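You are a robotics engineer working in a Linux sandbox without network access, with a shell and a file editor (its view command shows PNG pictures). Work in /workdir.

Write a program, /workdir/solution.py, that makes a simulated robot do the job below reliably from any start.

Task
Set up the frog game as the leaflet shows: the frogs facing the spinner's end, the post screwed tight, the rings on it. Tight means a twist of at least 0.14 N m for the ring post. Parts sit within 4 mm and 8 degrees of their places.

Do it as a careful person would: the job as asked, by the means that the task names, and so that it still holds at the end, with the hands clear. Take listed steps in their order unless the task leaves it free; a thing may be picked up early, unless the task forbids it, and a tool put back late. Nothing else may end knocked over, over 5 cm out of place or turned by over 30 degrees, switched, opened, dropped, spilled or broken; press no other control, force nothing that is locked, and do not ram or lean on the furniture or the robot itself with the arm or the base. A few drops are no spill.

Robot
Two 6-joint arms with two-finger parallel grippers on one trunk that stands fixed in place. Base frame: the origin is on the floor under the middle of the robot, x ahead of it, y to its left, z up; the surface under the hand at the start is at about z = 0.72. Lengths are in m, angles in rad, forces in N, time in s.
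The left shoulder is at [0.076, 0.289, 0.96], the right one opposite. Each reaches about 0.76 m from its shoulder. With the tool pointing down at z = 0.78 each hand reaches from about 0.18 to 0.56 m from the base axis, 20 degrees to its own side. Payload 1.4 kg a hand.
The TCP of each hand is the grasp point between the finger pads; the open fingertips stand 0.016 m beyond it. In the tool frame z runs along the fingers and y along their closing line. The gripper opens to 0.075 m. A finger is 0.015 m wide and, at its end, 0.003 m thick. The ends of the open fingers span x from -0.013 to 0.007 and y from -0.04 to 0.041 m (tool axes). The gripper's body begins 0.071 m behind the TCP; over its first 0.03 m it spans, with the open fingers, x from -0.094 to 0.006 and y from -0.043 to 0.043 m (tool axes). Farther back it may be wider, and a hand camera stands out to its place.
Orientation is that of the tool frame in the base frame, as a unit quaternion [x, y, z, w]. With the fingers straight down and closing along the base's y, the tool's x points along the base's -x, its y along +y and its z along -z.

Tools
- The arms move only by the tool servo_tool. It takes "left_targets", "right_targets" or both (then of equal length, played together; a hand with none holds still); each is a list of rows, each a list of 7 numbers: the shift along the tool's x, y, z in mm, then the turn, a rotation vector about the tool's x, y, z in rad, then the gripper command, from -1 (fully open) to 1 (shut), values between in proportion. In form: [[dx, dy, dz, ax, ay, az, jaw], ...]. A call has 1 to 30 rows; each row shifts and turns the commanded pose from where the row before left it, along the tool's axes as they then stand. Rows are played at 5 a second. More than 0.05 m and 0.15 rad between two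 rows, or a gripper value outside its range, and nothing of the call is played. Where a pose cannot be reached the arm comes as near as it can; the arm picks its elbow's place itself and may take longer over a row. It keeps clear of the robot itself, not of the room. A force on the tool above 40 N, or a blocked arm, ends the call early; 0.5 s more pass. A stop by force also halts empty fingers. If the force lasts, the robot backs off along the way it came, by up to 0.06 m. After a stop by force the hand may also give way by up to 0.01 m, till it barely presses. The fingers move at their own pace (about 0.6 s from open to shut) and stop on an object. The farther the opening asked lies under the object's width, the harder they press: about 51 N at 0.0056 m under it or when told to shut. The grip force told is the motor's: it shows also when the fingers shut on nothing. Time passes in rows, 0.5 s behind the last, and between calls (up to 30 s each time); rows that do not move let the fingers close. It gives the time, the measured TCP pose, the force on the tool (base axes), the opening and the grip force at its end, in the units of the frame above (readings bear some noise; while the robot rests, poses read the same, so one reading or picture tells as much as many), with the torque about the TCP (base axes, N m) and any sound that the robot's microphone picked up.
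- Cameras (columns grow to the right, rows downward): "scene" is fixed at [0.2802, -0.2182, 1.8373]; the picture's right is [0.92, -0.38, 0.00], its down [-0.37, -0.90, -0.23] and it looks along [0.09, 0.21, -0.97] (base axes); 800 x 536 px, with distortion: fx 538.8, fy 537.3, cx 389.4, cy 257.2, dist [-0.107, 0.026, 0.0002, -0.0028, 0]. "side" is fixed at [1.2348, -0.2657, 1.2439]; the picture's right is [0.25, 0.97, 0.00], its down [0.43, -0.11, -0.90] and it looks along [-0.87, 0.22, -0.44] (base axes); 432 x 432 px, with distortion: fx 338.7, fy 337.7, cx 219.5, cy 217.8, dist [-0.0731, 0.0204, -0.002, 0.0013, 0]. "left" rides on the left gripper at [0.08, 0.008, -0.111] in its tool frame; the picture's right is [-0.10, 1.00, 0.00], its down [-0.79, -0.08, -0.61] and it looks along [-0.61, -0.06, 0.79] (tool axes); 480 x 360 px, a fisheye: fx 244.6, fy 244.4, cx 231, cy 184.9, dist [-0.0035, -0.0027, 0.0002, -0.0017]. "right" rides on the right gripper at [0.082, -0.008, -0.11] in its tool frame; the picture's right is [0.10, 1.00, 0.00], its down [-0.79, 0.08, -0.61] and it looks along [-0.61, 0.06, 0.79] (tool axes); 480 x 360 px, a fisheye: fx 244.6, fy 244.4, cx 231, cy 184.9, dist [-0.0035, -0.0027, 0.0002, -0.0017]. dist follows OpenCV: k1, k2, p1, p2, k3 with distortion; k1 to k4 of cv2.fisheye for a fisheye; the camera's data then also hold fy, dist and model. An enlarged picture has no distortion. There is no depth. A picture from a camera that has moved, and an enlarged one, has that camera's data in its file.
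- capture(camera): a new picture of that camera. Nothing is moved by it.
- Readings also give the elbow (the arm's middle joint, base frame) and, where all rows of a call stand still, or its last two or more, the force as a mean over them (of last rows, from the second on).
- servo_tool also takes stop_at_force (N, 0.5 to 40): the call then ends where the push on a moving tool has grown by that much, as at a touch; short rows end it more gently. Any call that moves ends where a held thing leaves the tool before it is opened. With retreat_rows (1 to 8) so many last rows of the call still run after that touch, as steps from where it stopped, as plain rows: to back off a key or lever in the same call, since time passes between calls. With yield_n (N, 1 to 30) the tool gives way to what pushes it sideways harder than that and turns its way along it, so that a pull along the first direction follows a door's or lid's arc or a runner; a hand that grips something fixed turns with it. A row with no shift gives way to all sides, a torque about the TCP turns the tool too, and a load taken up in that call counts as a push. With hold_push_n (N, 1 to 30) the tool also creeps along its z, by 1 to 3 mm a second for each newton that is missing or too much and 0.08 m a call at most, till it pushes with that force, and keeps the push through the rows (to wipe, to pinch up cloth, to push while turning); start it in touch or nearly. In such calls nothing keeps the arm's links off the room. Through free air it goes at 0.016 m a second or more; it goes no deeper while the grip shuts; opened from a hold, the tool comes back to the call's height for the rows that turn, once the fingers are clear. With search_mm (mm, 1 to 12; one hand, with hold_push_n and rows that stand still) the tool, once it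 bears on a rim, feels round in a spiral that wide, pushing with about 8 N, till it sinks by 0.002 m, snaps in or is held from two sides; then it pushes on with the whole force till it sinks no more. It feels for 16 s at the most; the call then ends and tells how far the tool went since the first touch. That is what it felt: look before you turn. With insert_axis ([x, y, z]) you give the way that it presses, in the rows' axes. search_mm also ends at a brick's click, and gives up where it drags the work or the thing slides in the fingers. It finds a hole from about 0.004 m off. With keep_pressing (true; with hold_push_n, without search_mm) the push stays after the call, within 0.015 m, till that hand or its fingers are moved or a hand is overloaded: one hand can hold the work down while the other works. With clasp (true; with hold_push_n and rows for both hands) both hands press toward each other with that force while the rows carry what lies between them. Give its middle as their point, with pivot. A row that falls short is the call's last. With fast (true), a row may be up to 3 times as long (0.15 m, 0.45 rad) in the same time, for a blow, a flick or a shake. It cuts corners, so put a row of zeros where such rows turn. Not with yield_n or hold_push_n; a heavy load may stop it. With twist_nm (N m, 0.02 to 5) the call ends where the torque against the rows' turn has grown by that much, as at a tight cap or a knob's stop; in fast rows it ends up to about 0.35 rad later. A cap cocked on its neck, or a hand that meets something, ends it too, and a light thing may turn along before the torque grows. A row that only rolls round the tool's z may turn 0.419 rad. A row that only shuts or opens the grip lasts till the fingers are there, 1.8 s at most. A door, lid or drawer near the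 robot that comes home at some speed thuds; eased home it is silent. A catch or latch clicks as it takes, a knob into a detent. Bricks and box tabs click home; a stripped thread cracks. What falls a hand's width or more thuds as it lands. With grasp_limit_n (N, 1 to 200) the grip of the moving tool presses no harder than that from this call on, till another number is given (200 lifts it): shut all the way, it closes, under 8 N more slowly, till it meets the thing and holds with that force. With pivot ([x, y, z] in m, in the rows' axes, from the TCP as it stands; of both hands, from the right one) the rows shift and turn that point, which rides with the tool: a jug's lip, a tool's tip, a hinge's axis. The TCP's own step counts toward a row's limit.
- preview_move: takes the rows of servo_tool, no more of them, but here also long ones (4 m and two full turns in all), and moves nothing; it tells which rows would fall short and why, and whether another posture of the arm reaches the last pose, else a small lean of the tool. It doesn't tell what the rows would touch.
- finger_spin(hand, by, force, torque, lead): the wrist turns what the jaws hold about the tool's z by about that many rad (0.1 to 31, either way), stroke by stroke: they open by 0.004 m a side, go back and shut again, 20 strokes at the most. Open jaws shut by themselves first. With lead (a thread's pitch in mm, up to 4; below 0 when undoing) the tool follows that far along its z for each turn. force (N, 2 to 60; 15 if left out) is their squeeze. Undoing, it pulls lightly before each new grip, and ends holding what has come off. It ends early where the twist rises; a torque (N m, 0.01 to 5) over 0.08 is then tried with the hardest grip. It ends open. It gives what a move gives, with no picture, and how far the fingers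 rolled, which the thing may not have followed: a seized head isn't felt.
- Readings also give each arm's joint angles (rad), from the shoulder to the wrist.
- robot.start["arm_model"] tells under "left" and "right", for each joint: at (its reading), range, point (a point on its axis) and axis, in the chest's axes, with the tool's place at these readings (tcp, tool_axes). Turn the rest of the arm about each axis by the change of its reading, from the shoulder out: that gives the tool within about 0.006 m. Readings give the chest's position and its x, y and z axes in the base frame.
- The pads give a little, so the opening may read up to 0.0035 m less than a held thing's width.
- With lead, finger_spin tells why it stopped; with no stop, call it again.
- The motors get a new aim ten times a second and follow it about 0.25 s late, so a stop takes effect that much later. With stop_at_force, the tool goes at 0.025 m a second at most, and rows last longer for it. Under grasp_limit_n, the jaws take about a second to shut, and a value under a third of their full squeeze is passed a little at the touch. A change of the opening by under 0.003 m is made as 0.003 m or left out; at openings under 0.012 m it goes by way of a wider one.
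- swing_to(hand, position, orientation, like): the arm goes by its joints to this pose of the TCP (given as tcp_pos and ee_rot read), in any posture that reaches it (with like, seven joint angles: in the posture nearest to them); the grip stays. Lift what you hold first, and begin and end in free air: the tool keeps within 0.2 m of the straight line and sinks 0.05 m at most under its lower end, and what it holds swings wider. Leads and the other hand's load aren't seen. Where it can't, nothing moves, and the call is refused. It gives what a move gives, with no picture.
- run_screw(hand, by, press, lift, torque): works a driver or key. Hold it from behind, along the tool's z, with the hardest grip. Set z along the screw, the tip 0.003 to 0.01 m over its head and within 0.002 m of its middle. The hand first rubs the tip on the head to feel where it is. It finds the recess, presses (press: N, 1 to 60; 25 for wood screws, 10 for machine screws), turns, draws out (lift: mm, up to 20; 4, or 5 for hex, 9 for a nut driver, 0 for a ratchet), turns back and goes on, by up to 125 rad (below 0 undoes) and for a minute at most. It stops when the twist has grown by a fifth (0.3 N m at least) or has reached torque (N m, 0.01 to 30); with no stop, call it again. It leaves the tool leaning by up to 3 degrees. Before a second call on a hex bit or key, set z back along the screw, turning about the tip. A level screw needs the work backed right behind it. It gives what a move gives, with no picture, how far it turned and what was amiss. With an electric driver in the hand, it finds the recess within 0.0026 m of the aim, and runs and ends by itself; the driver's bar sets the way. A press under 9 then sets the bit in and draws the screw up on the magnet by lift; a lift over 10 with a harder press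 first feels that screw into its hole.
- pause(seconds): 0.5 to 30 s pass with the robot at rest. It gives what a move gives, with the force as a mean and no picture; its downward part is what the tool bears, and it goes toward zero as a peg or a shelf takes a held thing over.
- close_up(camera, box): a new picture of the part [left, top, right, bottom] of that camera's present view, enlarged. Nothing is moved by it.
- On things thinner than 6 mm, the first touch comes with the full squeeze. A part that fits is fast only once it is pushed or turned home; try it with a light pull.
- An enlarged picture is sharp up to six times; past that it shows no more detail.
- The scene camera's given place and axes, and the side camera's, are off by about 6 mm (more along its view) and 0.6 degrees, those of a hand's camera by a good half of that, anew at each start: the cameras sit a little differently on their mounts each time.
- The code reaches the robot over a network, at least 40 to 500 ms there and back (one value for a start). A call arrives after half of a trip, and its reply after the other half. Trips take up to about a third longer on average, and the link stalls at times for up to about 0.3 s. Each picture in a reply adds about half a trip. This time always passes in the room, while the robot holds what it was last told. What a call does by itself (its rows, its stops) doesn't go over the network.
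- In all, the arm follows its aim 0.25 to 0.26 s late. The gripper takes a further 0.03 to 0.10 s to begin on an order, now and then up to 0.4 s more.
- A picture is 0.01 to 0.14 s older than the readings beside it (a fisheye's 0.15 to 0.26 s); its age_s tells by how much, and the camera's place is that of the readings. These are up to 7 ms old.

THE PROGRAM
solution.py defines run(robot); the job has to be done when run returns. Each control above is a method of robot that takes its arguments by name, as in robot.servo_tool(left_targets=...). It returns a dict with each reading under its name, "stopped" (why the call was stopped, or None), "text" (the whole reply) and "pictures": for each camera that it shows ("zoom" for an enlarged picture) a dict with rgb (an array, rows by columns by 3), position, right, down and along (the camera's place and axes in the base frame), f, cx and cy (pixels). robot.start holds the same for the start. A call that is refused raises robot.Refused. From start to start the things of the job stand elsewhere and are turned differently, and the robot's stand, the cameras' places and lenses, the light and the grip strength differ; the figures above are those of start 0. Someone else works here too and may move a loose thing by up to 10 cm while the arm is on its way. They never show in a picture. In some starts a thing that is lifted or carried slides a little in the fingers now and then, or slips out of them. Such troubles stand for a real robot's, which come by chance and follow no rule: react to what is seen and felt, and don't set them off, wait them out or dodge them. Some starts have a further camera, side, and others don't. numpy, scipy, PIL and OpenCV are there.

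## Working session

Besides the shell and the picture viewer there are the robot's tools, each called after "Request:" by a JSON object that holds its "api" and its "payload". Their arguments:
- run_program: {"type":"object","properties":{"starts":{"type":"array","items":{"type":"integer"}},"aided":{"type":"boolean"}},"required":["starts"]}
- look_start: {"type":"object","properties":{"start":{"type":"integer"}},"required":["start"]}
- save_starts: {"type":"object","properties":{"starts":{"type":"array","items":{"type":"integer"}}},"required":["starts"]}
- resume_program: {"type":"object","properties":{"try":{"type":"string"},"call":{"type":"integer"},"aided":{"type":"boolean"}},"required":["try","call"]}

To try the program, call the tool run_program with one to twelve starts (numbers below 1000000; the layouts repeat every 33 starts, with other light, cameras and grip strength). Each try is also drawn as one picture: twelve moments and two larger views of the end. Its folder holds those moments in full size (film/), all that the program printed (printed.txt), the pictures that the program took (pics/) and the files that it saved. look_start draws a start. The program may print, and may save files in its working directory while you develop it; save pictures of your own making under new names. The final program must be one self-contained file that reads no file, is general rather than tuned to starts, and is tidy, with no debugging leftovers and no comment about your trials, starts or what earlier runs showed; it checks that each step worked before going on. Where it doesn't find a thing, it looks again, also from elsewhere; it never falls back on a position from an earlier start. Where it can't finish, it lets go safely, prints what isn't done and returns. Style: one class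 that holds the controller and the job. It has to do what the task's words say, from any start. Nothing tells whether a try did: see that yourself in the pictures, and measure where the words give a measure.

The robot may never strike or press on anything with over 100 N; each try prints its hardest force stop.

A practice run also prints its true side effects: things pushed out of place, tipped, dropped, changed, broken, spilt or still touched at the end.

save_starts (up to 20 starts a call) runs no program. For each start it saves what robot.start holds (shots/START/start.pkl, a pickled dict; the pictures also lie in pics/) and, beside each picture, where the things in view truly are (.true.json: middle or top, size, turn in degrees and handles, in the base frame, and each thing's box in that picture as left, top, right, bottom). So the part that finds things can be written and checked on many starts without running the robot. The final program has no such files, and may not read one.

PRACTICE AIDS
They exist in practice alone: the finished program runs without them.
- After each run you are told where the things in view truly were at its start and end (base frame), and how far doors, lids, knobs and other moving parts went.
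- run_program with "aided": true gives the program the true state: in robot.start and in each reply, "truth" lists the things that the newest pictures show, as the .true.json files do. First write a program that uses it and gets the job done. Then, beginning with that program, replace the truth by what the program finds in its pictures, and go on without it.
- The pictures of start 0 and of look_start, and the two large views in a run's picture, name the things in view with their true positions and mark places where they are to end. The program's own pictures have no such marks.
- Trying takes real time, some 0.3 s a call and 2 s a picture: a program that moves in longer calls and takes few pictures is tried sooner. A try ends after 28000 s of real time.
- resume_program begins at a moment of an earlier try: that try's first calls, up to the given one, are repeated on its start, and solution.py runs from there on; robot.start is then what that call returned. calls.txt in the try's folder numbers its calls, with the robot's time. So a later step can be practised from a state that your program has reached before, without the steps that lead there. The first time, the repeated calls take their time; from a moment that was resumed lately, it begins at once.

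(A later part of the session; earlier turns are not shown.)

```bash
cd /workdir && cat src/a_geom.py src/b_parts.py
```

```text
"""Sets up the frog game with two soft arms, guided by edge models of the parts fitted to camera pictures."""
import functools
import itertools
from types import SimpleNamespace as Record

import cv2
import numpy as np
from scipy.spatial import ConvexHull
from scipy.spatial.transform import Rotation

MM = 0.001
DEG = np.pi / 180
X, Y, Z = np.eye(3)
TABLE = 0.72


# ---------------------------------------------------------------- poses

def turn(vector):
    """Rotation matrix of a rotation vector."""
    return cv2.Rodrigues(np.asarray(vector, float))[0]


def turn_of(matrix):
    return Rotation.from_matrix(matrix[:3, :3]).as_rotvec()


def pose(place=(0, 0, 0), axes=None):
    T = np.eye(4)
    T[:3, 3] = place
    if axes is not None:
        T[:3, :3] = axes
    return T


def shift(x=0.0, y=0.0, z=0.0):
    return pose((x, y, z))


def spin(vector):
    return pose(axes=turn(vector))


def inverse(T):
    return pose(-T[:3, :3].T @ T[:3, 3], T[:3, :3].T)


def apply(T, points):
    return np.asarray(points) @ T[:3, :3].T + T[:3, 3]


def nudge(T, step):
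    """T shifted by step[:3] and turned by step[3:], both along its own axes."""
    return T @ pose(step[:3], turn(step[3:]))


def gap(A, B):
    """The step that nudges A into B."""
    D = inverse(A) @ B
    return np.r_[D[:3, 3], turn_of(D)]


def blend(A, B, share):
    return nudge(A, gap(A, B) * share)


def unit(v):
    return v / np.sqrt(np.einsum('...i,...i', v, v) + 1e-24)[..., None]


def cross(a, b):
    return a[..., [1, 2, 0]] * b[..., [2, 0, 1]] - a[..., [2, 0, 1]] * b[..., [1, 2, 0]]


def wrap(angle, period=2 * np.pi):
    return (angle + period / 2) % period - period / 2


def heading(T):
    return np.arctan2(T[1, 0], T[0, 0])


def upright(T):
    return pose(T[:3, 3], turn(Z * heading(T)))


def around(points, margin):
    """The points, and more at a margin round each."""
    return (np.reshape(points, (-1, 1, 3)) + margin * np.r_[np.eye(3), -np.eye(3)]).reshape(-1, 3)


# ---------------------------------------------------------------- shapes (built in mm, kept in m)

def edge_rows(points, along, side_a, side_b, radius, stuff):
    """Edge samples: place, tangent, the normals of the two faces that meet there, rounding and material."""
    rows = np.zeros((len(points), 14))
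    rows[:, 0:3], rows[:, 3:6], rows[:, 6:9], rows[:, 9:12] = points, along, side_a, side_b
    rows[:, 12], rows[:, 13] = radius, STUFFS.index(stuff)
    return rows


def spaced(a, b, pitch):
    length = np.linalg.norm(b - a)
    count = max(1, int(round((length - 1.0) / pitch)))
    end = min(0.8 / length, 0.3)
    return a + (end + (1 - 2 * end) * (np.arange(count) + 0.5) / count)[:, None] * (b - a)


def block(corners, stuff, bevel=0.6, pitch=2.0, edges=True):
    """A convex solid with its sharp edges."""
    corners = np.asarray(corners, float)
    hull = ConvexHull(corners)
    planes = hull.equations[np.unique(hull.equations.round(4), axis=0, return_index=True)[1]]
    rows = []
    on = np.abs(corners @ planes[:, :3].T + planes[:, 3]) < 1e-3
    for i, j in itertools.combinations(range(len(planes)) if edges else (), 2):
        ends = corners[on[:, i] & on[:, j]]
        a, b = planes[i, :3], planes[j, :3]
        if len(ends) < 2 or a @ b > 0.9:
            continue
        along = unit(np.cross(a, b))
        ends = ends[np.argsort(ends @ along)]
        rows.append(edge_rows(spaced(ends[0], ends[-1], pitch) - bevel * (a + b) / (1 + a @ b),
                              along, a, b, bevel, stuff))
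    return Record(planes=planes, corners=corners[hull.vertices], rows=rows, stuff=stuff)


def box(x, y, z, stuff, **how):
    return block(list(itertools.product(x, y, z)), stuff, **how)


def circle(middle, radius, count, axis=Z, phase=0.0):
    a = phase + np.arange(count) * 2 * np.pi / count
    first = X if abs(axis[0]) < 0.5 else Y
    out = np.outer(np.cos(a), first) + np.outer(np.sin(a), np.cross(axis, first))
    return np.asarray(middle, float) + radius * out, out


def rim(middle, radius, stuff, axis=Z, slope=0.0, bevel=0.0, pitch=2.0):
    """A round edge between a flat face with normal axis and a wall; a negative radius makes it a hole's."""
    points, out = circle(middle, abs(radius) - np.sign(radius) * bevel,
                         max(10, int(2 * np.pi * abs(radius) / pitch)), axis)
    wall = unit(np.sign(radius) * out + slope * axis)
    rows = [edge_rows(points - bevel * axis, np.cross(axis, out), axis, wall, bevel, stuff)]
    return Record(planes=None, corners=None, rows=rows, stuff=stuff)


def rod(a, b, radius, stuff, pitch=1.5):
    """A cylinder, of which the two flanks are seen."""
    a, b = np.asarray(a, float), np.asarray(b, float)
    axis = unit(b - a)
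    solid = block(np.r_[circle(a, radius, 12, axis)[0], circle(b, radius, 12, axis)[0]], stuff, edges=False)
    solid.rows = [edge_rows(spaced(a, b, pitch), side * axis, 0, 0, radius, stuff) for side in (1, -1)]
    return solid


def shape(pieces, eggs=()):
    """Joins pieces to one model and drops the edges that lie buried or between level faces."""
    solids = [p for p in pieces if p.planes is not None]
    kept = []
    for piece in pieces:
        if not piece.rows:
            continue
        rows = np.concatenate(piece.rows)
        a, b, radius = rows[:, 6:9], rows[:, 9:12], rows[:, 12:13]
        sharp = rows[:, 0:3] + radius * (a + b) / (1 + np.sum(a * b, 1, keepdims=True))
        probes = [sharp + 0.2 * d for d in (a + b, a - b, b - a)]
        keep = np.ones(len(rows), bool)
        for other in solids:
            if other is piece or piece.planes is None:
                continue
            out, on_a, on_b = [(p @ other.planes[:, :3].T + other.planes[:, 3]).max(1) < 0 for p in probes]
            foot = out & (on_a != on_b) & (other.stuff != piece.stuff)
            keep &= foot | ~(out | on_a | on_b)
            wall = np.where(on_a[:, None], b, a)
            rows[foot, 0:3], rows[foot, 12] = sharp[foot], 0
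            rows[foot, 6:9], rows[foot, 9:12] = wall[foot], 0
        kept.append(rows[keep])
    rows = np.concatenate(kept) if kept else np.zeros((0, 14))
    rows[:, [0, 1, 2, 12]] *= MM
    planes = np.concatenate([s.planes for s in solids]) * [1, 1, 1, MM]
    eggs = [(np.asarray(middle) * MM, turn(X * lean * DEG) * np.asarray(radii) * MM, STUFFS.index(stuff))
            for middle, radii, lean, stuff in eggs]
    corners = np.concatenate([s.corners * MM for s in solids]
                             + [m + sign * A.T for m, A, _ in eggs for sign in (1, -1)])
    return Record(rows=rows, planes=planes, eggs=eggs, corners=corners, creases=True,
                  starts=np.cumsum([0] + [len(s.planes) for s in solids[:-1]]),
                  low=corners.min(0), high=corners.max(0))


def passes(model, points, eye, margin):
    """Which lines of sight from the eye to the points pass within margin of the model's bounds."""
    rays = eye - points + 1e-9
    a, b = (model.low - margin - points) / rays, (model.high + margin - points) / rays
    return np.maximum(np.minimum(a, b).max(-1), 0) < np.minimum(np.maximum(a, b).min(-1), 1)


def hidden(model, points, eye, margin):
    """Which points the model, grown by margin, hides from the eye (all in the model's frame)."""
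    result = passes(model, points, eye, 3 * MM)
    if not result.any():
        return result
    points = points[result]
    rays = eye - points
    height = points @ model.planes[:, :3].T + (model.planes[:, 3] - margin)
    rate = rays @ model.planes[:, :3].T + 1e-12
    cut = -height / rate
    enter = np.maximum.reduceat(np.where(rate < 0, cut, 0), model.starts, axis=1)
    leave = np.minimum.reduceat(np.where(rate > 0, cut, 1), model.starts, axis=1)
    hit = (np.maximum(enter, 0) < np.minimum(leave, 1)).any(1)
    if model.eggs:
        squash = np.linalg.inv([axes.T for _, axes, _ in model.eggs])
        p, d = (points - np.array([middle for middle, _, _ in model.eggs])[:, None]) @ squash, rays @ squash
        pp, pd, dd = [np.einsum('ijk,ijk->ij', *pair) for pair in ((p, p), (p, d), (d, d))]
        t = np.clip(-pd / dd, 0, 1)
        hit |= (pp + t * (2 * pd + t * dd) < 0.94).any(0)
    result[result] = hit
    return result


def outline(model, eye):
    """The edges of a model that the eye sees: points, tangents, the way out of the solid, kind and material.

    Kind 0 is a crease between two faces in view, kind 1 an edge with something else behind or under it.
    """
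    rows = model.rows
    middle, along, a, b, radius = rows[:, 0:3], rows[:, 3:6], rows[:, 6:9], rows[:, 9:12], rows[:, 12:13]
    view = unit(eye - middle)
    see_a, see_b = np.sum(view * a, 1), np.sum(view * b, 1)
    flank, foot = ~a.any(1), a.any(1) & ~b.any(1)
    out = unit(cross(along, view))
    crease = (see_a > 0.04) & (see_b > 0.04)
    lead = np.where(crease[:, None], (b - a) * np.where(a[:, 2:] >= b[:, 2:], 1, -1), a + b)
    lead[foot] = a[foot]
    out *= np.where(np.sum(out * lead, 1) < 0, -1, 1)[:, None]
    shade = unit(a * (1 - a[:, 2:]) + b * (1 - b[:, 2:]))
    points = middle + radius * np.where(crease[:, None], shade, out)
    keep = (flank | (see_a > 0.04) | (see_b > 0.04)) & (np.abs(np.sum(view * along, 1)) < 0.97)
    keep &= ~crease | model.creases
    parts = [(points[keep], along[keep], out[keep], ~crease[keep], rows[keep, 13].astype(int))]
    for centre, axes, stuff in model.eggs:
        e = np.linalg.solve(axes, eye - centre)
        far = np.linalg.norm(e)
        first = unit(cross(e, X + 0.3 * Y))
        t = np.linspace(0, 2 * np.pi, int(np.linalg.norm(axes) / MM * 2.2), endpoint=False)[:, None]
        ring = np.cos(t) * first + np.sin(t) * cross(e / far, first)
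        ball = e / far ** 2 + ring * np.sqrt(1 - 1 / far ** 2)
        parts.append((centre + ball @ axes.T, unit(cross(e, ring) @ axes.T), unit(ball @ np.linalg.inv(axes)),
                      np.ones(len(t), bool), np.full(len(t), stuff)))
    points, along, out, kind, stuff = [np.concatenate(column) for column in zip(*parts)]
    keep = ~hidden(model, points + unit(eye - points) * 0.5 * MM, eye, -0.3 * MM)
    return Record(points=points[keep], along=along[keep], out=out[keep], kind=kind[keep], stuff=stuff[keep])


STUFFS = ['wood', 'pale', 'green', 'blue', 'red', 'yellow', 'brass', 'mouth', 'steel', 'black', 'paper']

# ---------------------------------------------------------------- the kit; x to the right, y to the back, z up

def frame(middle, inner, wall, z, stuff, **how):
    """Four walls round a rectangular opening."""
    (x, y), (a, b) = middle, np.array(inner) / 2
    return ([box((x + s * a, x + s * (a + wall)), (y - b - wall, y + b + wall), z, stuff, **how) for s in (1, -1)]
            + [box((x - a, x + a), (y + s * b, y + s * (b + wall)), z, stuff, **how) for s in (1, -1)])


CORNERS = [(-103, 83), (103, 83), (103, -83), (-103, -83)]
STUD = np.array([85, -127.8, 8])


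def tray_shape():
    pieces = [box((-120, 120), (-100, 100), (0, 8), 'wood', pitch=4),
              box((50, 120), (-150, -100), (0, 8), 'wood', pitch=3),
              rod(STUD, STUD + 10 * Z, 2.6, 'steel', pitch=1), rim(STUD + 9.6 * Z, 2.6, 'steel')]
    for corner in CORNERS:
        pieces += frame(corner, (18.8, 18.8), 7.6, (8, 36), 'wood', pitch=3)
    for s in (1, -1):
        pieces += [box((s * 120, s * 112), (-66, 66), (8, 36), 'wood', pitch=4),
                   box((-86, 86), (s * 100, s * 92), (8, 36), 'wood', pitch=4)]
        pieces += [box((x, x + 5), (s * 92, s * 84), (8, 36), 'wood', pitch=2.5) for x in (-40.4, -28.6, 23.6, 35.4)]
    return shape(pieces)


def deck_shape():
    """The deck, with its top at z = 0."""
    pieces = [box((-120, 120), (-100, 100), (-8, 0), 'green', bevel=0, pitch=4), rim((0, -48, 0), -14.9, 'green')]
    pieces += [rim((x, y, 0), -4.25, 'green') for x, y in CORNERS]
    pieces += frame((0, 36), (45.2, 51.2), 3, (0, 6), 'wood', pitch=4)
    pieces += frame((0, 85), (170.8, 6.8), 4, (0, 20), 'wood', pitch=5)
    for s in (1, -1):
        pieces += [rim((s * 60, y, 0), -15.9, 'green', pitch=3) for y in (-18, -66)]
        pieces += frame((s * 60, 40), (31.2, 35.2), 3, (0, 6), 'wood', pitch=4)
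        pieces += frame((s * 103, 0), (6.8, 130.8), 4, (0, 12), 'wood', pitch=5)
        xs = (s * 16.5, s * 22.5)
        pieces.append(box(xs, (-56.7, -39.3), (0, 15.4), 'brass', bevel=0.3, pitch=3))
        prong = ((3.8, 15.4), (8.7, 15.4), (8.7, 28), (6.1, 28), (3.8, 24))
        pieces += [block([(x, -48 + t * y, z) for x in xs for y, z in prong], 'brass', bevel=0.3, pitch=3)
                   for t in (1, -1)]
    return shape(pieces)



DIVIDER = [(-91, 0), (91, 0), (91, 44), (-91, 44)]
SIDE_BOARD = [(-65, 0), (65, 0), (65, 75), (40, 75), (-65, 36)]
BACK_BOARD = [(s * x, z) for s in (1, -1) for x, z in ((85, 0), (85, 82), (72, 96.8), (52, 106.7), (27, 113), (0, 115))]
RACKED = [('divider', 76), ('divider', 38), ('side board', 0), ('side board', -38), ('back board', -76)]
BOARDS = {'divider': (DIVIDER, 'blue'), 'side board': (SIDE_BOARD, 'red'), 'back board': (BACK_BOARD, 'yellow')}
LEG_SLOTS = (-78, -26, 26, 78)


def board_pieces(name, y=0, z=0):
    profile, stuff = BOARDS[name]
    return [block(sorted({(a, y + side, z + b) for a, b in profile for side in (-3, 3)}), stuff, pitch=2.5)]


def rack_pieces():
    return [box((-55, 55), (-90, 90), (0, 6), 'pale', pitch=4)] + [
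        box((s * 43, s * 55), (y + t * 3.4, y + t * 9.2), (6, 28), 'pale', pitch=4)
        for _, y in RACKED for s in (1, -1) for t in (1, -1)]


def leg_pieces(x=0, z=0):
    return [box((x - 9, x + 9), (-9, 9), (z, z + 80), 'wood', pitch=1.5),
            rod((x, 0, z + 80), (x, 0, z + 88), 3.9, 'brass')]


def leg_rack_pieces():
    return [box((-98, 98), (-20, 20), (0, 5), 'pale', pitch=3)] + [
        wall for x in LEG_SLOTS for wall in frame((x, 0), (22, 22), 5, (5, 22), 'pale', pitch=3)]


def frog_shape(width, depth):
    """A frog that faces -y."""
    eggs = [((0, 1.3, 10.2), (10.8, 14.1, 9), -31, 'brass'), ((0, -4.2, 25.5), (10.8, 9.4, 4), -47, 'brass'),
            ((0, -7.9, 17.4), (10.4, 9.1, 4.2), 6, 'brass'), ((0, -8.6, 21.2), (8.7, 5.2, 3.9), -10, 'mouth')]
    for s in (1, -1):
        eggs += [((s * 6.5, -2.2, 29.6), (3, 3, 3), 0, 'brass'), ((s * 11, 6.8, 5.4), (3.6, 8.3, 6.1), 18, 'brass'),
                 ((s * 9.3, -9.1, 6), (2.3, 2.3, 7.1), 0, 'brass')]
    scale = width / 30
    return shape([box((-width / 2, width / 2), (-depth / 2, depth / 2), (0, 12), 'brass', pitch=1.3)],
                 [(np.array(middle) * scale + 12 * Z, np.array(radii) * scale, lean, stuff)
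                  for middle, radii, lean, stuff in eggs])


def spinner_shape():
    """The spinner about its middle, with the axle along x."""
    paddle = np.array(list(itertools.product((-15, 15), (-13.9, 13.9), (-1, 1))))
    return shape([rod(-27 * X, 27 * X, 3, 'steel', pitch=1)]
                 + [rim(s * 27 * X, 3, 'steel', axis=s * X, bevel=0.5) for s in (1, -1)]
                 + [block(paddle @ turn(X * s * 45 * DEG), 'steel', bevel=0.4, pitch=1.5) for s in (1, -1)])


def ring_shape():
    outer, inner = circle((0, 0, 0), 14.5, 12)[0], circle((0, 0, 1.2), 7.2, 12)[0]
    pieces = [block([*outer[[k - 1, k]], *inner[[k - 1, k]], *(outer[[k - 1, k]] + 9 * Z),
                     *(inner[[k - 1, k]] + 6.6 * Z)], 'brass', edges=False) for k in range(12)]
    for s in (1, -1):
        pieces += [rim(Z * (4.5 + s * 4.5), 14.5, 'brass', axis=s * Z, pitch=1.5),
                   rim(Z * (4.5 + s * 4.5), -8.15, 'brass', axis=s * Z, slope=1, pitch=2.5),
                   rim(Z * (4.5 + s * 3.3), -7, 'brass', axis=s * Z, pitch=1.5)]
    return shape(pieces)


def post_shape():
    foot = circle((0, 0, 0), 13.7, 6)[0]
    tip = np.r_[circle(60 * Z, 5.7, 12)[0], circle(63 * Z, 3, 12)[0]]
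    return shape([block(np.r_[foot, foot + 13.4 * Z], 'steel', bevel=0, pitch=1.2), block(tip, 'steel', edges=False),
                  rod(13.4 * Z, 60 * Z, 5.7, 'steel'), rim(60 * Z, 5.7, 'steel', pitch=1.5),
                  rim(63 * Z, 3, 'steel', slope=1)])


# ---------------------------------------------------------------- the hand; lengths in mm along the tool's axes

FINGER = [(16, 6.0, -5.0, 0.0, 2.3), (8, 6.5, -14.3, 0.1, 3.6), (-2, 7.2, -22.5, 0.35, 5.0),
          (-12, 7.9, -29.2, 0.6, 6.1), (-22, 8.6, -36.6, 0.85, 9.5), (-34, 9.4, -45.4, 1.15, 14.0),
          (-46, 10.2, -53.1, 1.45, 18.5), (-62, 11.2, -63.0, 1.85, 24.0)]
SIGHT = np.array([-0.3, 0.0, 0.954])  # a line of sight of the hand's camera that passes the fingers
PAD = np.array([0.0, 0.0, 10.0])
TIP_CORNERS = np.array([[6.0, 0.0, 16.0], [-6.0, 0.0, 16.0]])


def finger_pieces(side, gap_mm):
    """One finger as the hand's camera sees it; a row of FINGER is z, near x, far x, inner y and outer y."""
    cuts = [[(x, side * (gap_mm / 2 + y), z) for x in (near, far) for y in (inner, outer)]
            for z, near, far, inner, outer in FINGER]
    return [block(a + b, 'black', bevel=0, pitch=1.2) for a, b in zip(cuts, cuts[1:])]


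@functools.lru_cache(None)
def fingers_shape(gap_mm):
    model = shape(finger_pieces(1, gap_mm) + finger_pieces(-1, gap_mm)
                  + [box((-94, 10), (-70, 70), (-110, -63), 'black', edges=False)])
    rows, model.creases = model.rows, False
    model.rows = rows[((np.abs(rows[:, 5]) > 0.2) & (rows[:, 2] > -30 * MM)) | (rows[:, 2] > 14 * MM)]
    return model


def hand_points(hand):
    """Points round the hand (m), the way each goes as the jaws open, and the room that each wants under it."""
    rows = []
    for z in (16, 11, 5, -1, -8, -15, -22, -29, -36, -43, -50):
        share = (16 - z) / 66
        xs = np.linspace(6 + 4 * share, -6 - 88 * share, 2 + int(share * 5))
        rows += [(x, s * y, z, s, 3 * share) for s in (1, -1) for y in (0, 3 + 20 * share)
                 for x in (xs if y else xs[[0, -1]])]
    rows += [(x, y, -52, 0, 6) for x in np.linspace(12, -98, 7) for y in (-18, -6, 6, 18)]
    rows += [(x, s * y, z, 0, 6) for x in np.linspace(12, -98, 7) for s in (1, -1) for y, z in ((34, -56), (48, -62))]
    rows += [(x, y, z, 0, 6) for x in (12, -98) for y in (-46, -30, -15, 0, 15, 30, 46) for z in (-75, -100)]
    rows += [(88 + x, 8 * SIDE[hand] + y, -117 + z, 0, 6) for y in (-14, -5, 5, 14)
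             for x, z in ((19, 0), (10, 10), (0, 19), (-10, 10), (-19, 0), (10, -10), (0, -19))]
    rows += [(x, 8 * SIDE[hand] + y, -110, 0, 6) for x in range(0, 70, 11) for y in (-5, 5)]
    rows += [(*p, 0, 6) for z, radius in ((-135, 42), (-175, 60)) for p in circle((-44, 0, z), radius, 14)[0]]
    rows = np.array(rows, float)
    return Record(points=rows[:, :3] * MM, opening=np.outer(rows[:, 3] / 2, Y), margin=rows[:, 4] * MM)
```

```bash
cd /workdir && cat src/c_vision.py src/d_arm.py
```

```text
# ---------------------------------------------------------------- pictures

def camera_told(picture):
    axes = Rotation.from_matrix(np.array([picture['right'], picture['down'], picture['along']]).T).as_matrix()
    return pose(picture['position'], axes)


def make_view(picture, camera=None):
    """A pinhole picture with its camera's pose and a colour space in which edges are looked for."""
    rgb = np.ascontiguousarray(picture['rgb'], np.uint8)
    lab = cv2.cvtColor(cv2.GaussianBlur(rgb.astype(np.float32) / 255, (0, 0), 0.7), cv2.COLOR_RGB2LAB)
    return Record(rgb=rgb, lab=lab, f=float(picture['f']), centre=np.array([picture['cx'], picture['cy']], float),
                  camera=camera_told(picture) if camera is None else camera, size=np.array(rgb.shape[1::-1]), cache={})


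def zoom_box(lens, points):
    """The box to enlarge so that it takes in these points, which are given in the frame of the lens's camera."""
    size = np.array(lens['rgb'].shape[1::-1], float)
    off = np.linalg.norm(points[:, :2], axis=1, keepdims=True) + 1e-9
    if lens.get('model') == 'fisheye':
        radius, form = np.arctan2(off, points[:, 2:]), np.ones(2)
    else:
        radius, form = np.minimum(off / np.maximum(points[:, 2:], 0.05), 1.3), size / size[1]
    radius = radius * (1 + lens['dist'][0] * radius ** 2 + lens['dist'][1] * radius ** 4)
    uv = np.clip(lens['f'] * radius * points[:, :2] / off + [lens['cx'], lens['cy']], 0, size)
    half = np.clip(np.max(np.ptp(uv, axis=0) / form), size[0] / form[0] / 6, size[1] - 2) * form / 2
    middle = np.clip((uv.min(0) + uv.max(0)) / 2, half + 0.5, size - half - 0.5)
    return [float(v) for v in np.r_[middle - half, middle + half]]


def project(view, points):
    return view.f * points[..., :2] / np.maximum(points[..., 2:], 1e-3) + view.centre


def ramp(value, zero, one):
    return np.clip((value - zero) / (one - zero), 0, 1)


def likeness(lab, stuff):
    """How well colours suit a material, from 0 to 1."""
    light, chroma = lab[..., 0], np.hypot(lab[..., 1], lab[..., 2])
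    strength = chroma / (light + 12)
    if stuff == 'black':
        return np.maximum(ramp(light, 48, 34), ramp(chroma, 24, 14))
    if stuff == 'mouth':
        return ramp(light, 48, 34) * ramp(lab[..., 1] - 0.7 * lab[..., 2], -1, 3)
    if stuff == 'paper':
        return ramp(light, 30, 50) * ramp(strength, 0.3, 0.2)
    if stuff == 'steel':
        return 0.5 + 0.5 * ramp(strength, 0.4, 0.2)
    hue, width = HUES[stuff]
    off = np.abs(wrap(np.degrees(np.arctan2(lab[..., 2], lab[..., 1])) - hue, 360))
    return ramp(off, width + 10, width) * ramp(strength, 0.14, 0.30)


HUES = {'wood': (64, 16), 'green': (145, 26), 'blue': (284, 22), 'red': (32, 16), 'yellow': (88, 16),
        'brass': (88, 20), 'pale': (82, 22)}


def seen_edges(view, model, T, screens=()):
    """The edges of the model at T as they would lie in the picture; screens are models, with poses, in the way."""
    eye, world = view.camera[:3, 3], T
    T = inverse(view.camera) @ T
    edges = outline(model, inverse(T)[:3, 3])
    points = apply(T, edges.points)
    uv = project(view, points)
    keep = (points[:, 2] > 0.02) & np.all((uv > 4) & (uv < view.size - 5), axis=1)
    ahead = apply(world, edges.points)
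    ahead += 3 * MM * unit(eye - ahead)
    for other, U in screens:
        back = inverse(U)
        keep[keep] = ~hidden(other, apply(back, ahead[keep]), apply(back, eye), 0.7 * MM)
    points, uv = points[keep], uv[keep]
    along = unit(project(view, points + 1e-4 * edges.along[keep] @ T[:3, :3].T) - uv)
    normal = along[:, ::-1] * [1, -1]
    out = project(view, points + 1e-4 * edges.out[keep] @ T[:3, :3].T) - uv
    normal *= np.where(np.sum(normal * out, 1) < 0, -1, 1)[:, None]
    return Record(points=edges.points[keep], uv=uv, normal=normal, kind=edges.kind[keep], stuff=edges.stuff[keep],
                  share=len(uv) / max(len(keep), 1))


def edge_candidates(view, edges, reach):
    """Up to four colour steps across each edge sample: their offsets in pixels and how likely each is."""
    steps = np.arange(-reach - 4, reach + 5, dtype=np.float32)
    profile = 0
    for side in (-2, -1, 0, 1, 2):
        at = (edges.uv + side * edges.normal[:, ::-1] * [1, -1])[:, None] + steps[:, None] * edges.normal[:, None]
        profile = profile + cv2.remap(view.lab, at.astype(np.float32), None, cv2.INTER_LINEAR,
                                      borderMode=cv2.BORDER_REPLICATE) / 5
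    slope = (profile[:, 2:] - profile[:, :-2]) / 2
    size = np.linalg.norm(slope, axis=2)
    before, here, after = size[:, 2:-4], size[:, 3:-3], size[:, 4:-2]
    like = np.zeros(profile.shape[:2], np.float32)
    for index in np.unique(edges.stuff):
        like[edges.stuff == index] = likeness(profile[edges.stuff == index], STUFFS[index])
    inside = np.maximum(like[:, :-8], like[:, 2:-6])
    outside = np.minimum(like[:, 8:], like[:, 6:-2])
    shiny = edges.stuff[:, None] == STUFFS.index('steel')
    crease = np.where(shiny | (slope[:, 3:-3, 0] < 0), 1.0, 0.45) * (0.35 + 0.65 * outside)
    suits = (0.04 + 0.96 * inside) * np.where(edges.kind[:, None], 1 - 0.35 * outside, crease)
    worth = np.where((here > before) & (here >= after), suits * ramp(here, 0.5, 1.2) * here / (here + 2.0), 0)
    offset = steps[4:-4] + 0.5 * (before - after) / np.minimum(before - 2 * here + after, -1e-6)
    best = np.argsort(-worth, axis=1)[:, :4]
    worth = np.take_along_axis(worth, best, 1)
    return np.where(worth > 0, np.take_along_axis(offset, best, 1), 0), worth


def edge_slopes(view, T, points, normal):
    """How far edge points move across their edges, in pixels, for a nudge of the model."""
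    q = apply(T, points)
    across = np.c_[normal, -np.sum(normal * q[:, :2], 1) / q[:, 2]] * (view.f / q[:, 2:]) @ T[:3, :3]
    return np.c_[across, np.cross(points, across)]


def spread(shifts, turns):
    """Information matrix for the given uncertainties in mm and degrees."""
    return np.diag(1 / np.r_[np.broadcast_to(shifts, 3) * MM, np.broadcast_to(turns, 3) * DEG] ** 2)


NO_FIT = Record(T=None, support=0.0, count=0, share=0.0, info=np.zeros((6, 6)))


def refine(view, model, T, prior, trust, screens=(), blurs=(4.0, 2.0, 1.0, 0.7)):
    """Pulls the model at T onto the picture's edges, held to the pose prior by the information trust."""
    result = Record(**{**vars(NO_FIT), 'T': T})
    back = inverse(view.camera)
    least = 0.4 * MM / pixel_size(view, apply(T, (model.low + model.high) / 2))
    for blur in np.unique(np.maximum(blurs, min(least, 2.0)))[::-1]:
        edges = seen_edges(view, model, T, screens)
        if len(edges.uv) < 8:
            return result
        offset, worth = edge_candidates(view, edges, int(2.5 * blur + 2))
        scale = 1 / (0.35 * (1 + len(edges.uv) / 40) ** 0.5 * max(1.0, blur)) ** 2
        for _ in range(4):
            moved = np.sum((project(view, apply(back @ T, edges.points)) - edges.uv) * edges.normal, 1)
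            miss = offset - moved[:, None]
            pull = worth * np.exp(-0.5 * (miss / blur) ** 2)
            weight = pull.sum(1) / (pull.sum(1) + 0.15)
            miss = np.sum(pull * miss, 1) / (pull.sum(1) + 1e-9)
            J = edge_slopes(view, back @ T, edges.points, edges.normal)
            info = scale * (J.T * weight) @ J
            T = nudge(T, np.linalg.solve(info + trust, scale * J.T @ (weight * miss) + trust @ gap(T, prior)))
        result = Record(T=T, support=float(np.mean(np.minimum(pull.max(1) / 0.45, 1))), count=len(miss),
                        share=edges.share, info=info)
    return result


def edge_map(view, scale, stuff, sector):
    """Strength of the edges that face one of 16 ways and have the material behind them, in a shrunk picture."""
    if (scale, stuff, sector) in view.cache:
        return view.cache[scale, stuff, sector]
    if scale not in view.cache:
        lab = cv2.resize(view.lab, None, fx=1 / scale, fy=1 / scale, interpolation=cv2.INTER_AREA)
        gx, gy = cv2.Sobel(lab, cv2.CV_32F, 1, 0) / 8, cv2.Sobel(lab, cv2.CV_32F, 0, 1) / 8
        view.cache[scale] = lab, np.sum(gx * gx, 2), np.sum(gx * gy, 2), np.sum(gy * gy, 2)
    lab, xx, xy, yy = view.cache[scale]
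    if (scale, stuff) not in view.cache:
        view.cache[scale, stuff] = likeness(lab, STUFFS[stuff]).astype(np.float32)
    c, s = float(np.cos(sector * np.pi / 8)), float(np.sin(sector * np.pi / 8))
    square = np.maximum(c * c * xx + 2 * c * s * xy + s * s * yy, 0)
    size = np.sqrt(square)
    inside, outside = [cv2.warpAffine(view.cache[scale, stuff], np.float32([[1, 0, d * c], [0, 1, d * s]]),
                                      lab.shape[1::-1]) for d in (1.5, -1.5)]
    worth = size / (size + 3) * (square / (xx + yy + 0.3)) ** 3 * (0.05 + 0.95 * inside) * (1 - 0.4 * outside)
    view.cache[scale, stuff, sector] = cv2.GaussianBlur(worth, (0, 0), 0.7)
    return view.cache[scale, stuff, sector]


def slide(view, model, T, reach, scale, screens=(), most=200):
    """Slides the model's edges over the picture by up to reach pixels; gives the best score and that pose."""
    edges = seen_edges(view, model, T, screens)
    if len(edges.uv) < 8:
        return 0.0, T
    r = int(np.ceil(reach / scale))
    votes = np.zeros((2 * r + 1, 2 * r + 1), np.float32)
    chosen = np.unique(np.linspace(0, len(edges.uv) - 1, most).astype(int))
    sectors = np.round(np.arctan2(edges.normal[:, 1], edges.normal[:, 0]) * 8 / np.pi).astype(int) % 16
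    cells = np.round((edges.uv + 0.5) / scale - 0.5).astype(int)
    for stuff, sector, u, v in np.c_[edges.stuff, sectors, cells][chosen].tolist():
        worth = edge_map(view, scale, stuff, sector)
        part = worth[max(v - r, 0):v + r + 1, max(u - r, 0):u + r + 1]
        top, left = max(r - v, 0), max(r - u, 0)
        votes[top:top + part.shape[0], left:left + part.shape[1]] += part
    v, u = np.unravel_index(np.argmax(votes), votes.shape)
    depth = apply(inverse(view.camera) @ T, edges.points.mean(0))[2]
    return float(votes[v, u]) / (len(chosen) + 15), pose(view.camera[:3, :2] @ [u - r, v - r] * scale * depth / view.f) @ T


def pixel_size(view, point):
    return max(apply(inverse(view.camera), point)[2], 0.05) / view.f


def framed(view, points, margin):
    """Which points lie in the picture, at least margin (m) from its border."""
    points = apply(inverse(view.camera), points)
    uv = project(view, points)
    return np.minimum(uv, view.size - uv).min(-1) * np.maximum(points[..., 2], 0) / view.f > margin


def on_level(view, point, height):
    """Where the camera's ray through a point meets a height."""
    eye = view.camera[:3, 3]
    return eye + (point - eye) * (height - eye[2]) / min(point[2] - eye[2], -1e-3)


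def turned(T, angles, about=(0, 0, 0)):
    """T turned by each of the angles (degrees) about the upright through one of its points."""
    point = apply(T, about)
    return [pose(point) @ spin(Z * angle * DEG) @ pose(-point) @ T for angle in angles]


def in_frame(trust, T):
    """An information matrix in base axes, restated in the axes of T."""
    axes = np.kron(np.eye(2), T[:3, :3])
    return axes.T @ trust @ axes


def hunt(view, model, guesses, reach, trust, screens=(), step=0.0, level=True):
    """The best fit of a model within reach (m) of any of the guesses, which lie step degrees apart.

    With level, the model keeps the height of its guess till the last refinement.
    """
    middle, size = (model.low + model.high) / 2, np.linalg.norm(model.high - model.low)
    places = np.array([apply(guess, middle) for guess in guesses])
    pixel = pixel_size(view, places[0])
    screens = [(other, U) for other, U in screens if passes(
        other, apply(inverse(U), places), apply(inverse(U), view.camera[:3, 3]), reach + size / 2).any()]
    coarse = int(np.clip(round(min(size / pixel, 1.2 * view.size[1]) / 42), 2, 6))
    fine = (coarse + 1) // 2

    def slid(guess, pixels, scale):
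        score, T = slide(view, model, guess, pixels, scale, screens)
        at = apply(T, middle)
        return score, pose(on_level(view, at, apply(guess, middle)[2]) - at) @ T if level else T

    tries = sorted((slid(guess, reach / pixel, coarse) for guess in guesses), key=lambda t: -t[0])
    tries = [max((slid(U, 2 * coarse, fine) for U in turned(T, {-step / 3, 0, step / 3}, middle)), key=lambda t: t[0])
             for score, T in tries[:4] if score >= 0.7 * tries[0][0]]
    fits = [refine(view, model, T, T, in_frame(trust, T), screens, [b for b in (6, 4, 2.5, 1.4) if b <= 2 * fine] + [0.8])
            for score, T in tries if score >= 0.75 * max(t[0] for t in tries)]
    return max(fits, key=lambda fit: fit.support * fit.count / (fit.count + 20))


def seeds(view, stuff, radius, screens):
    """Rays (base axes) to the likeliest spots, outside the screens, for a thing of this material and size."""
    pixel = (view.camera[2, 3] - TABLE) / view.f / max(-view.camera[2, 2], 0.5)
    if stuff == 'steel':
        slopes = [cv2.Sobel(view.lab[..., 0], cv2.CV_32F, k, 1 - k) / 8 for k in (0, 1)]
        grey = cv2.erode(likeness(view.lab, stuff).astype(np.float32) * 2 - 1, np.ones((9, 9), np.uint8))
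        worth = grey * ramp(np.hypot(*slopes), 0.8, 2.5) * 2
    else:
        worth = likeness(view.lab, stuff).astype(np.float32)
    for model, T in screens:
        corners = apply(inverse(view.camera) @ T, model.corners)
        if corners[:, 2].min() > 0.02:
            hull = cv2.convexHull(np.clip(project(view, corners), -9e3, 9e3).astype(np.int32))
            cv2.fillConvexPoly(worth, hull, 0)
            cv2.polylines(worth, [hull], True, 0, int(6 * MM / pixel) + 1)
    worth = cv2.GaussianBlur(cv2.resize(worth, None, fx=0.25, fy=0.25, interpolation=cv2.INTER_AREA),
                             (0, 0), radius / pixel / 8)
    size = int(radius / pixel / 4) * 2 + 1
    v, u = np.nonzero((worth == cv2.dilate(worth, np.ones((size, size), np.uint8))) & (worth > 0.12))
    order = np.argsort(-worth[v, u])
    return np.c_[(np.c_[u, v][order] * 4 + 1.5 - view.centre) / view.f, np.ones(len(u))] @ view.camera[:3, :3].T

# ---------------------------------------------------------------- arms

HANDS = ('left', 'right')
SIDE = {'left': 1.0, 'right': -1.0}
DOWN = np.diag([-1.0, 1.0, -1.0])
SHOULDER_OUT, UPPER_ARM, FOREARM, WRIST_DROP = 0.02, 0.264, np.array([0.245, 0.06]), 0.074
WRIST_TO_TCP = np.array([0.044, 0.0, 0.1663])
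JOINT_LOW = np.array([-2.58, -1.535, 0.035, -1.535, -1.535, -2.059])
JOINT_HIGH = np.array([2.58, 2.059, 3.054, 1.535, 1.535, 2.059])
PLAY = np.array([3.0, 7.0, 4.5, 3.2, 3.5, 3.0]) * 1e-3     # how far friction lets a joint trail its command
STIFFNESS = np.array([80.0, 80.0, 80.0, 10.0, 10.0, 10.0])  # N m per rad
OPEN = 75 * MM


def arm_base(hand):
    return np.array([0.06, 0.3 * SIDE[hand], 0.96])


def joints_read(reply, hand):
    """The six joint angles of a reply, counted the same way round for both arms."""
    q, s = reply[hand + '_joint angles'], SIDE[hand]
    return np.array([-s * q[0], q[1], q[3], q[4], s * (q[5] - np.pi / 2), s * q[6]])


def arm_chain(hand, q):
    """The tool's pose for joint angles q, and a point on each joint's axis with that axis."""
    R = turn(Z * q[0])
    across = R[:, 1]
    shoulder = arm_base(hand) + SHOULDER_OUT * R[:, 0]
    elbow = shoulder + R @ turn(Y * q[1]) @ (Z * UPPER_ARM)
    bend = elbow + R @ turn(Y * (q[1] + q[2] - np.pi / 2)) @ [FOREARM[0], 0, FOREARM[1]]
    R = R @ turn(Y * (q[1] + q[2] + q[3] - np.pi))
    wrist = bend - WRIST_DROP * R[:, 2]
    rolled = R @ turn(X * q[4]) @ turn(Z * q[5])
    axes = rolled @ DOWN
    return (pose(wrist + axes @ WRIST_TO_TCP, axes), np.array([arm_base(hand), shoulder, elbow, bend, wrist, wrist]),
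            np.array([Z, across, across, across, R[:, 0], rolled[:, 2]]))


def arm_joints(hand, T, offsets=np.zeros(6)):
    """Joint readings for tool poses (one or a stack), and the room left before a limit: about rad, below 0 if none."""
    wrist = T[..., :3, 3] - T[..., :3, :3] @ WRIST_TO_TCP - arm_base(hand)
    swing = np.arctan2(wrist[..., 1], wrist[..., 0])
    c, s = np.cos(swing)[..., None], np.sin(swing)[..., None]
    R = T[..., :3, :3] @ DOWN
    row0, row1, row2 = c * R[..., 0, :] + s * R[..., 1, :], c * R[..., 1, :] - s * R[..., 0, :], R[..., 2, :]
    pitch = np.arctan2(row0[..., 2], row2[..., 2])
    lean, roll = -np.arcsin(np.clip(row1[..., 2], -1, 1)), np.arctan2(row1[..., 0], row1[..., 1])
    out = np.hypot(wrist[..., 0], wrist[..., 1]) - SHOULDER_OUT + WRIST_DROP * np.sin(pitch)
    up = wrist[..., 2] + WRIST_DROP * np.cos(pitch)
    span, fore = np.hypot(out, up), np.linalg.norm(FOREARM)
    fold = np.arccos(np.clip((span ** 2 - UPPER_ARM ** 2 - fore ** 2) / (2 * UPPER_ARM * fore), -1, 1))
    lift = np.arctan2(out, up) - np.arctan2(fore * np.sin(fold), UPPER_ARM + fore * np.cos(fold))
    elbow = fold + np.arctan2(FOREARM[1], FOREARM[0])
    q = np.stack([swing, lift, elbow, pitch + np.pi - lift - elbow, lean, roll], -1)
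    room = np.minimum(np.minimum(q - JOINT_LOW, JOINT_HIGH - q) - np.abs(offsets), 2).min(-1)
    bent = np.minimum((UPPER_ARM + fore - span) * 12, (fold - offsets[2] - 0.2) * 0.4)
    return q - offsets, np.minimum(room, bent)


def arm_slopes(hand, q, point):
    """How a point that rides on the tool shifts, and how the tool turns, with each joint (base axes)."""
    _, places, axes = arm_chain(hand, q)
    return np.r_[np.cross(axes, point - places).T, axes.T]


def pose_read(reply, hand):
    return pose(reply[hand + '_tcp_pos'], Rotation.from_quat(reply[hand + '_ee_rot']).as_matrix())


def row_length(A, B):
    """The way from A to B in longest rows."""
    step = gap(A, B)
    return max(np.linalg.norm(step[:3]) / 0.044, np.linalg.norm(step[3:]) / 0.135)


def paced(total):
    """Where rows end along a way of total length: a soft start, at most 1 a row and a very soft end."""
    for count in itertools.count(2):
        k = np.arange(count)
        steps = np.minimum(np.minimum(1, 0.6 * (k + 1)), 0.06 * 3.0 ** k[::-1])
        if steps.sum() >= total:
            return np.cumsum(steps) * total / steps.sum()
```

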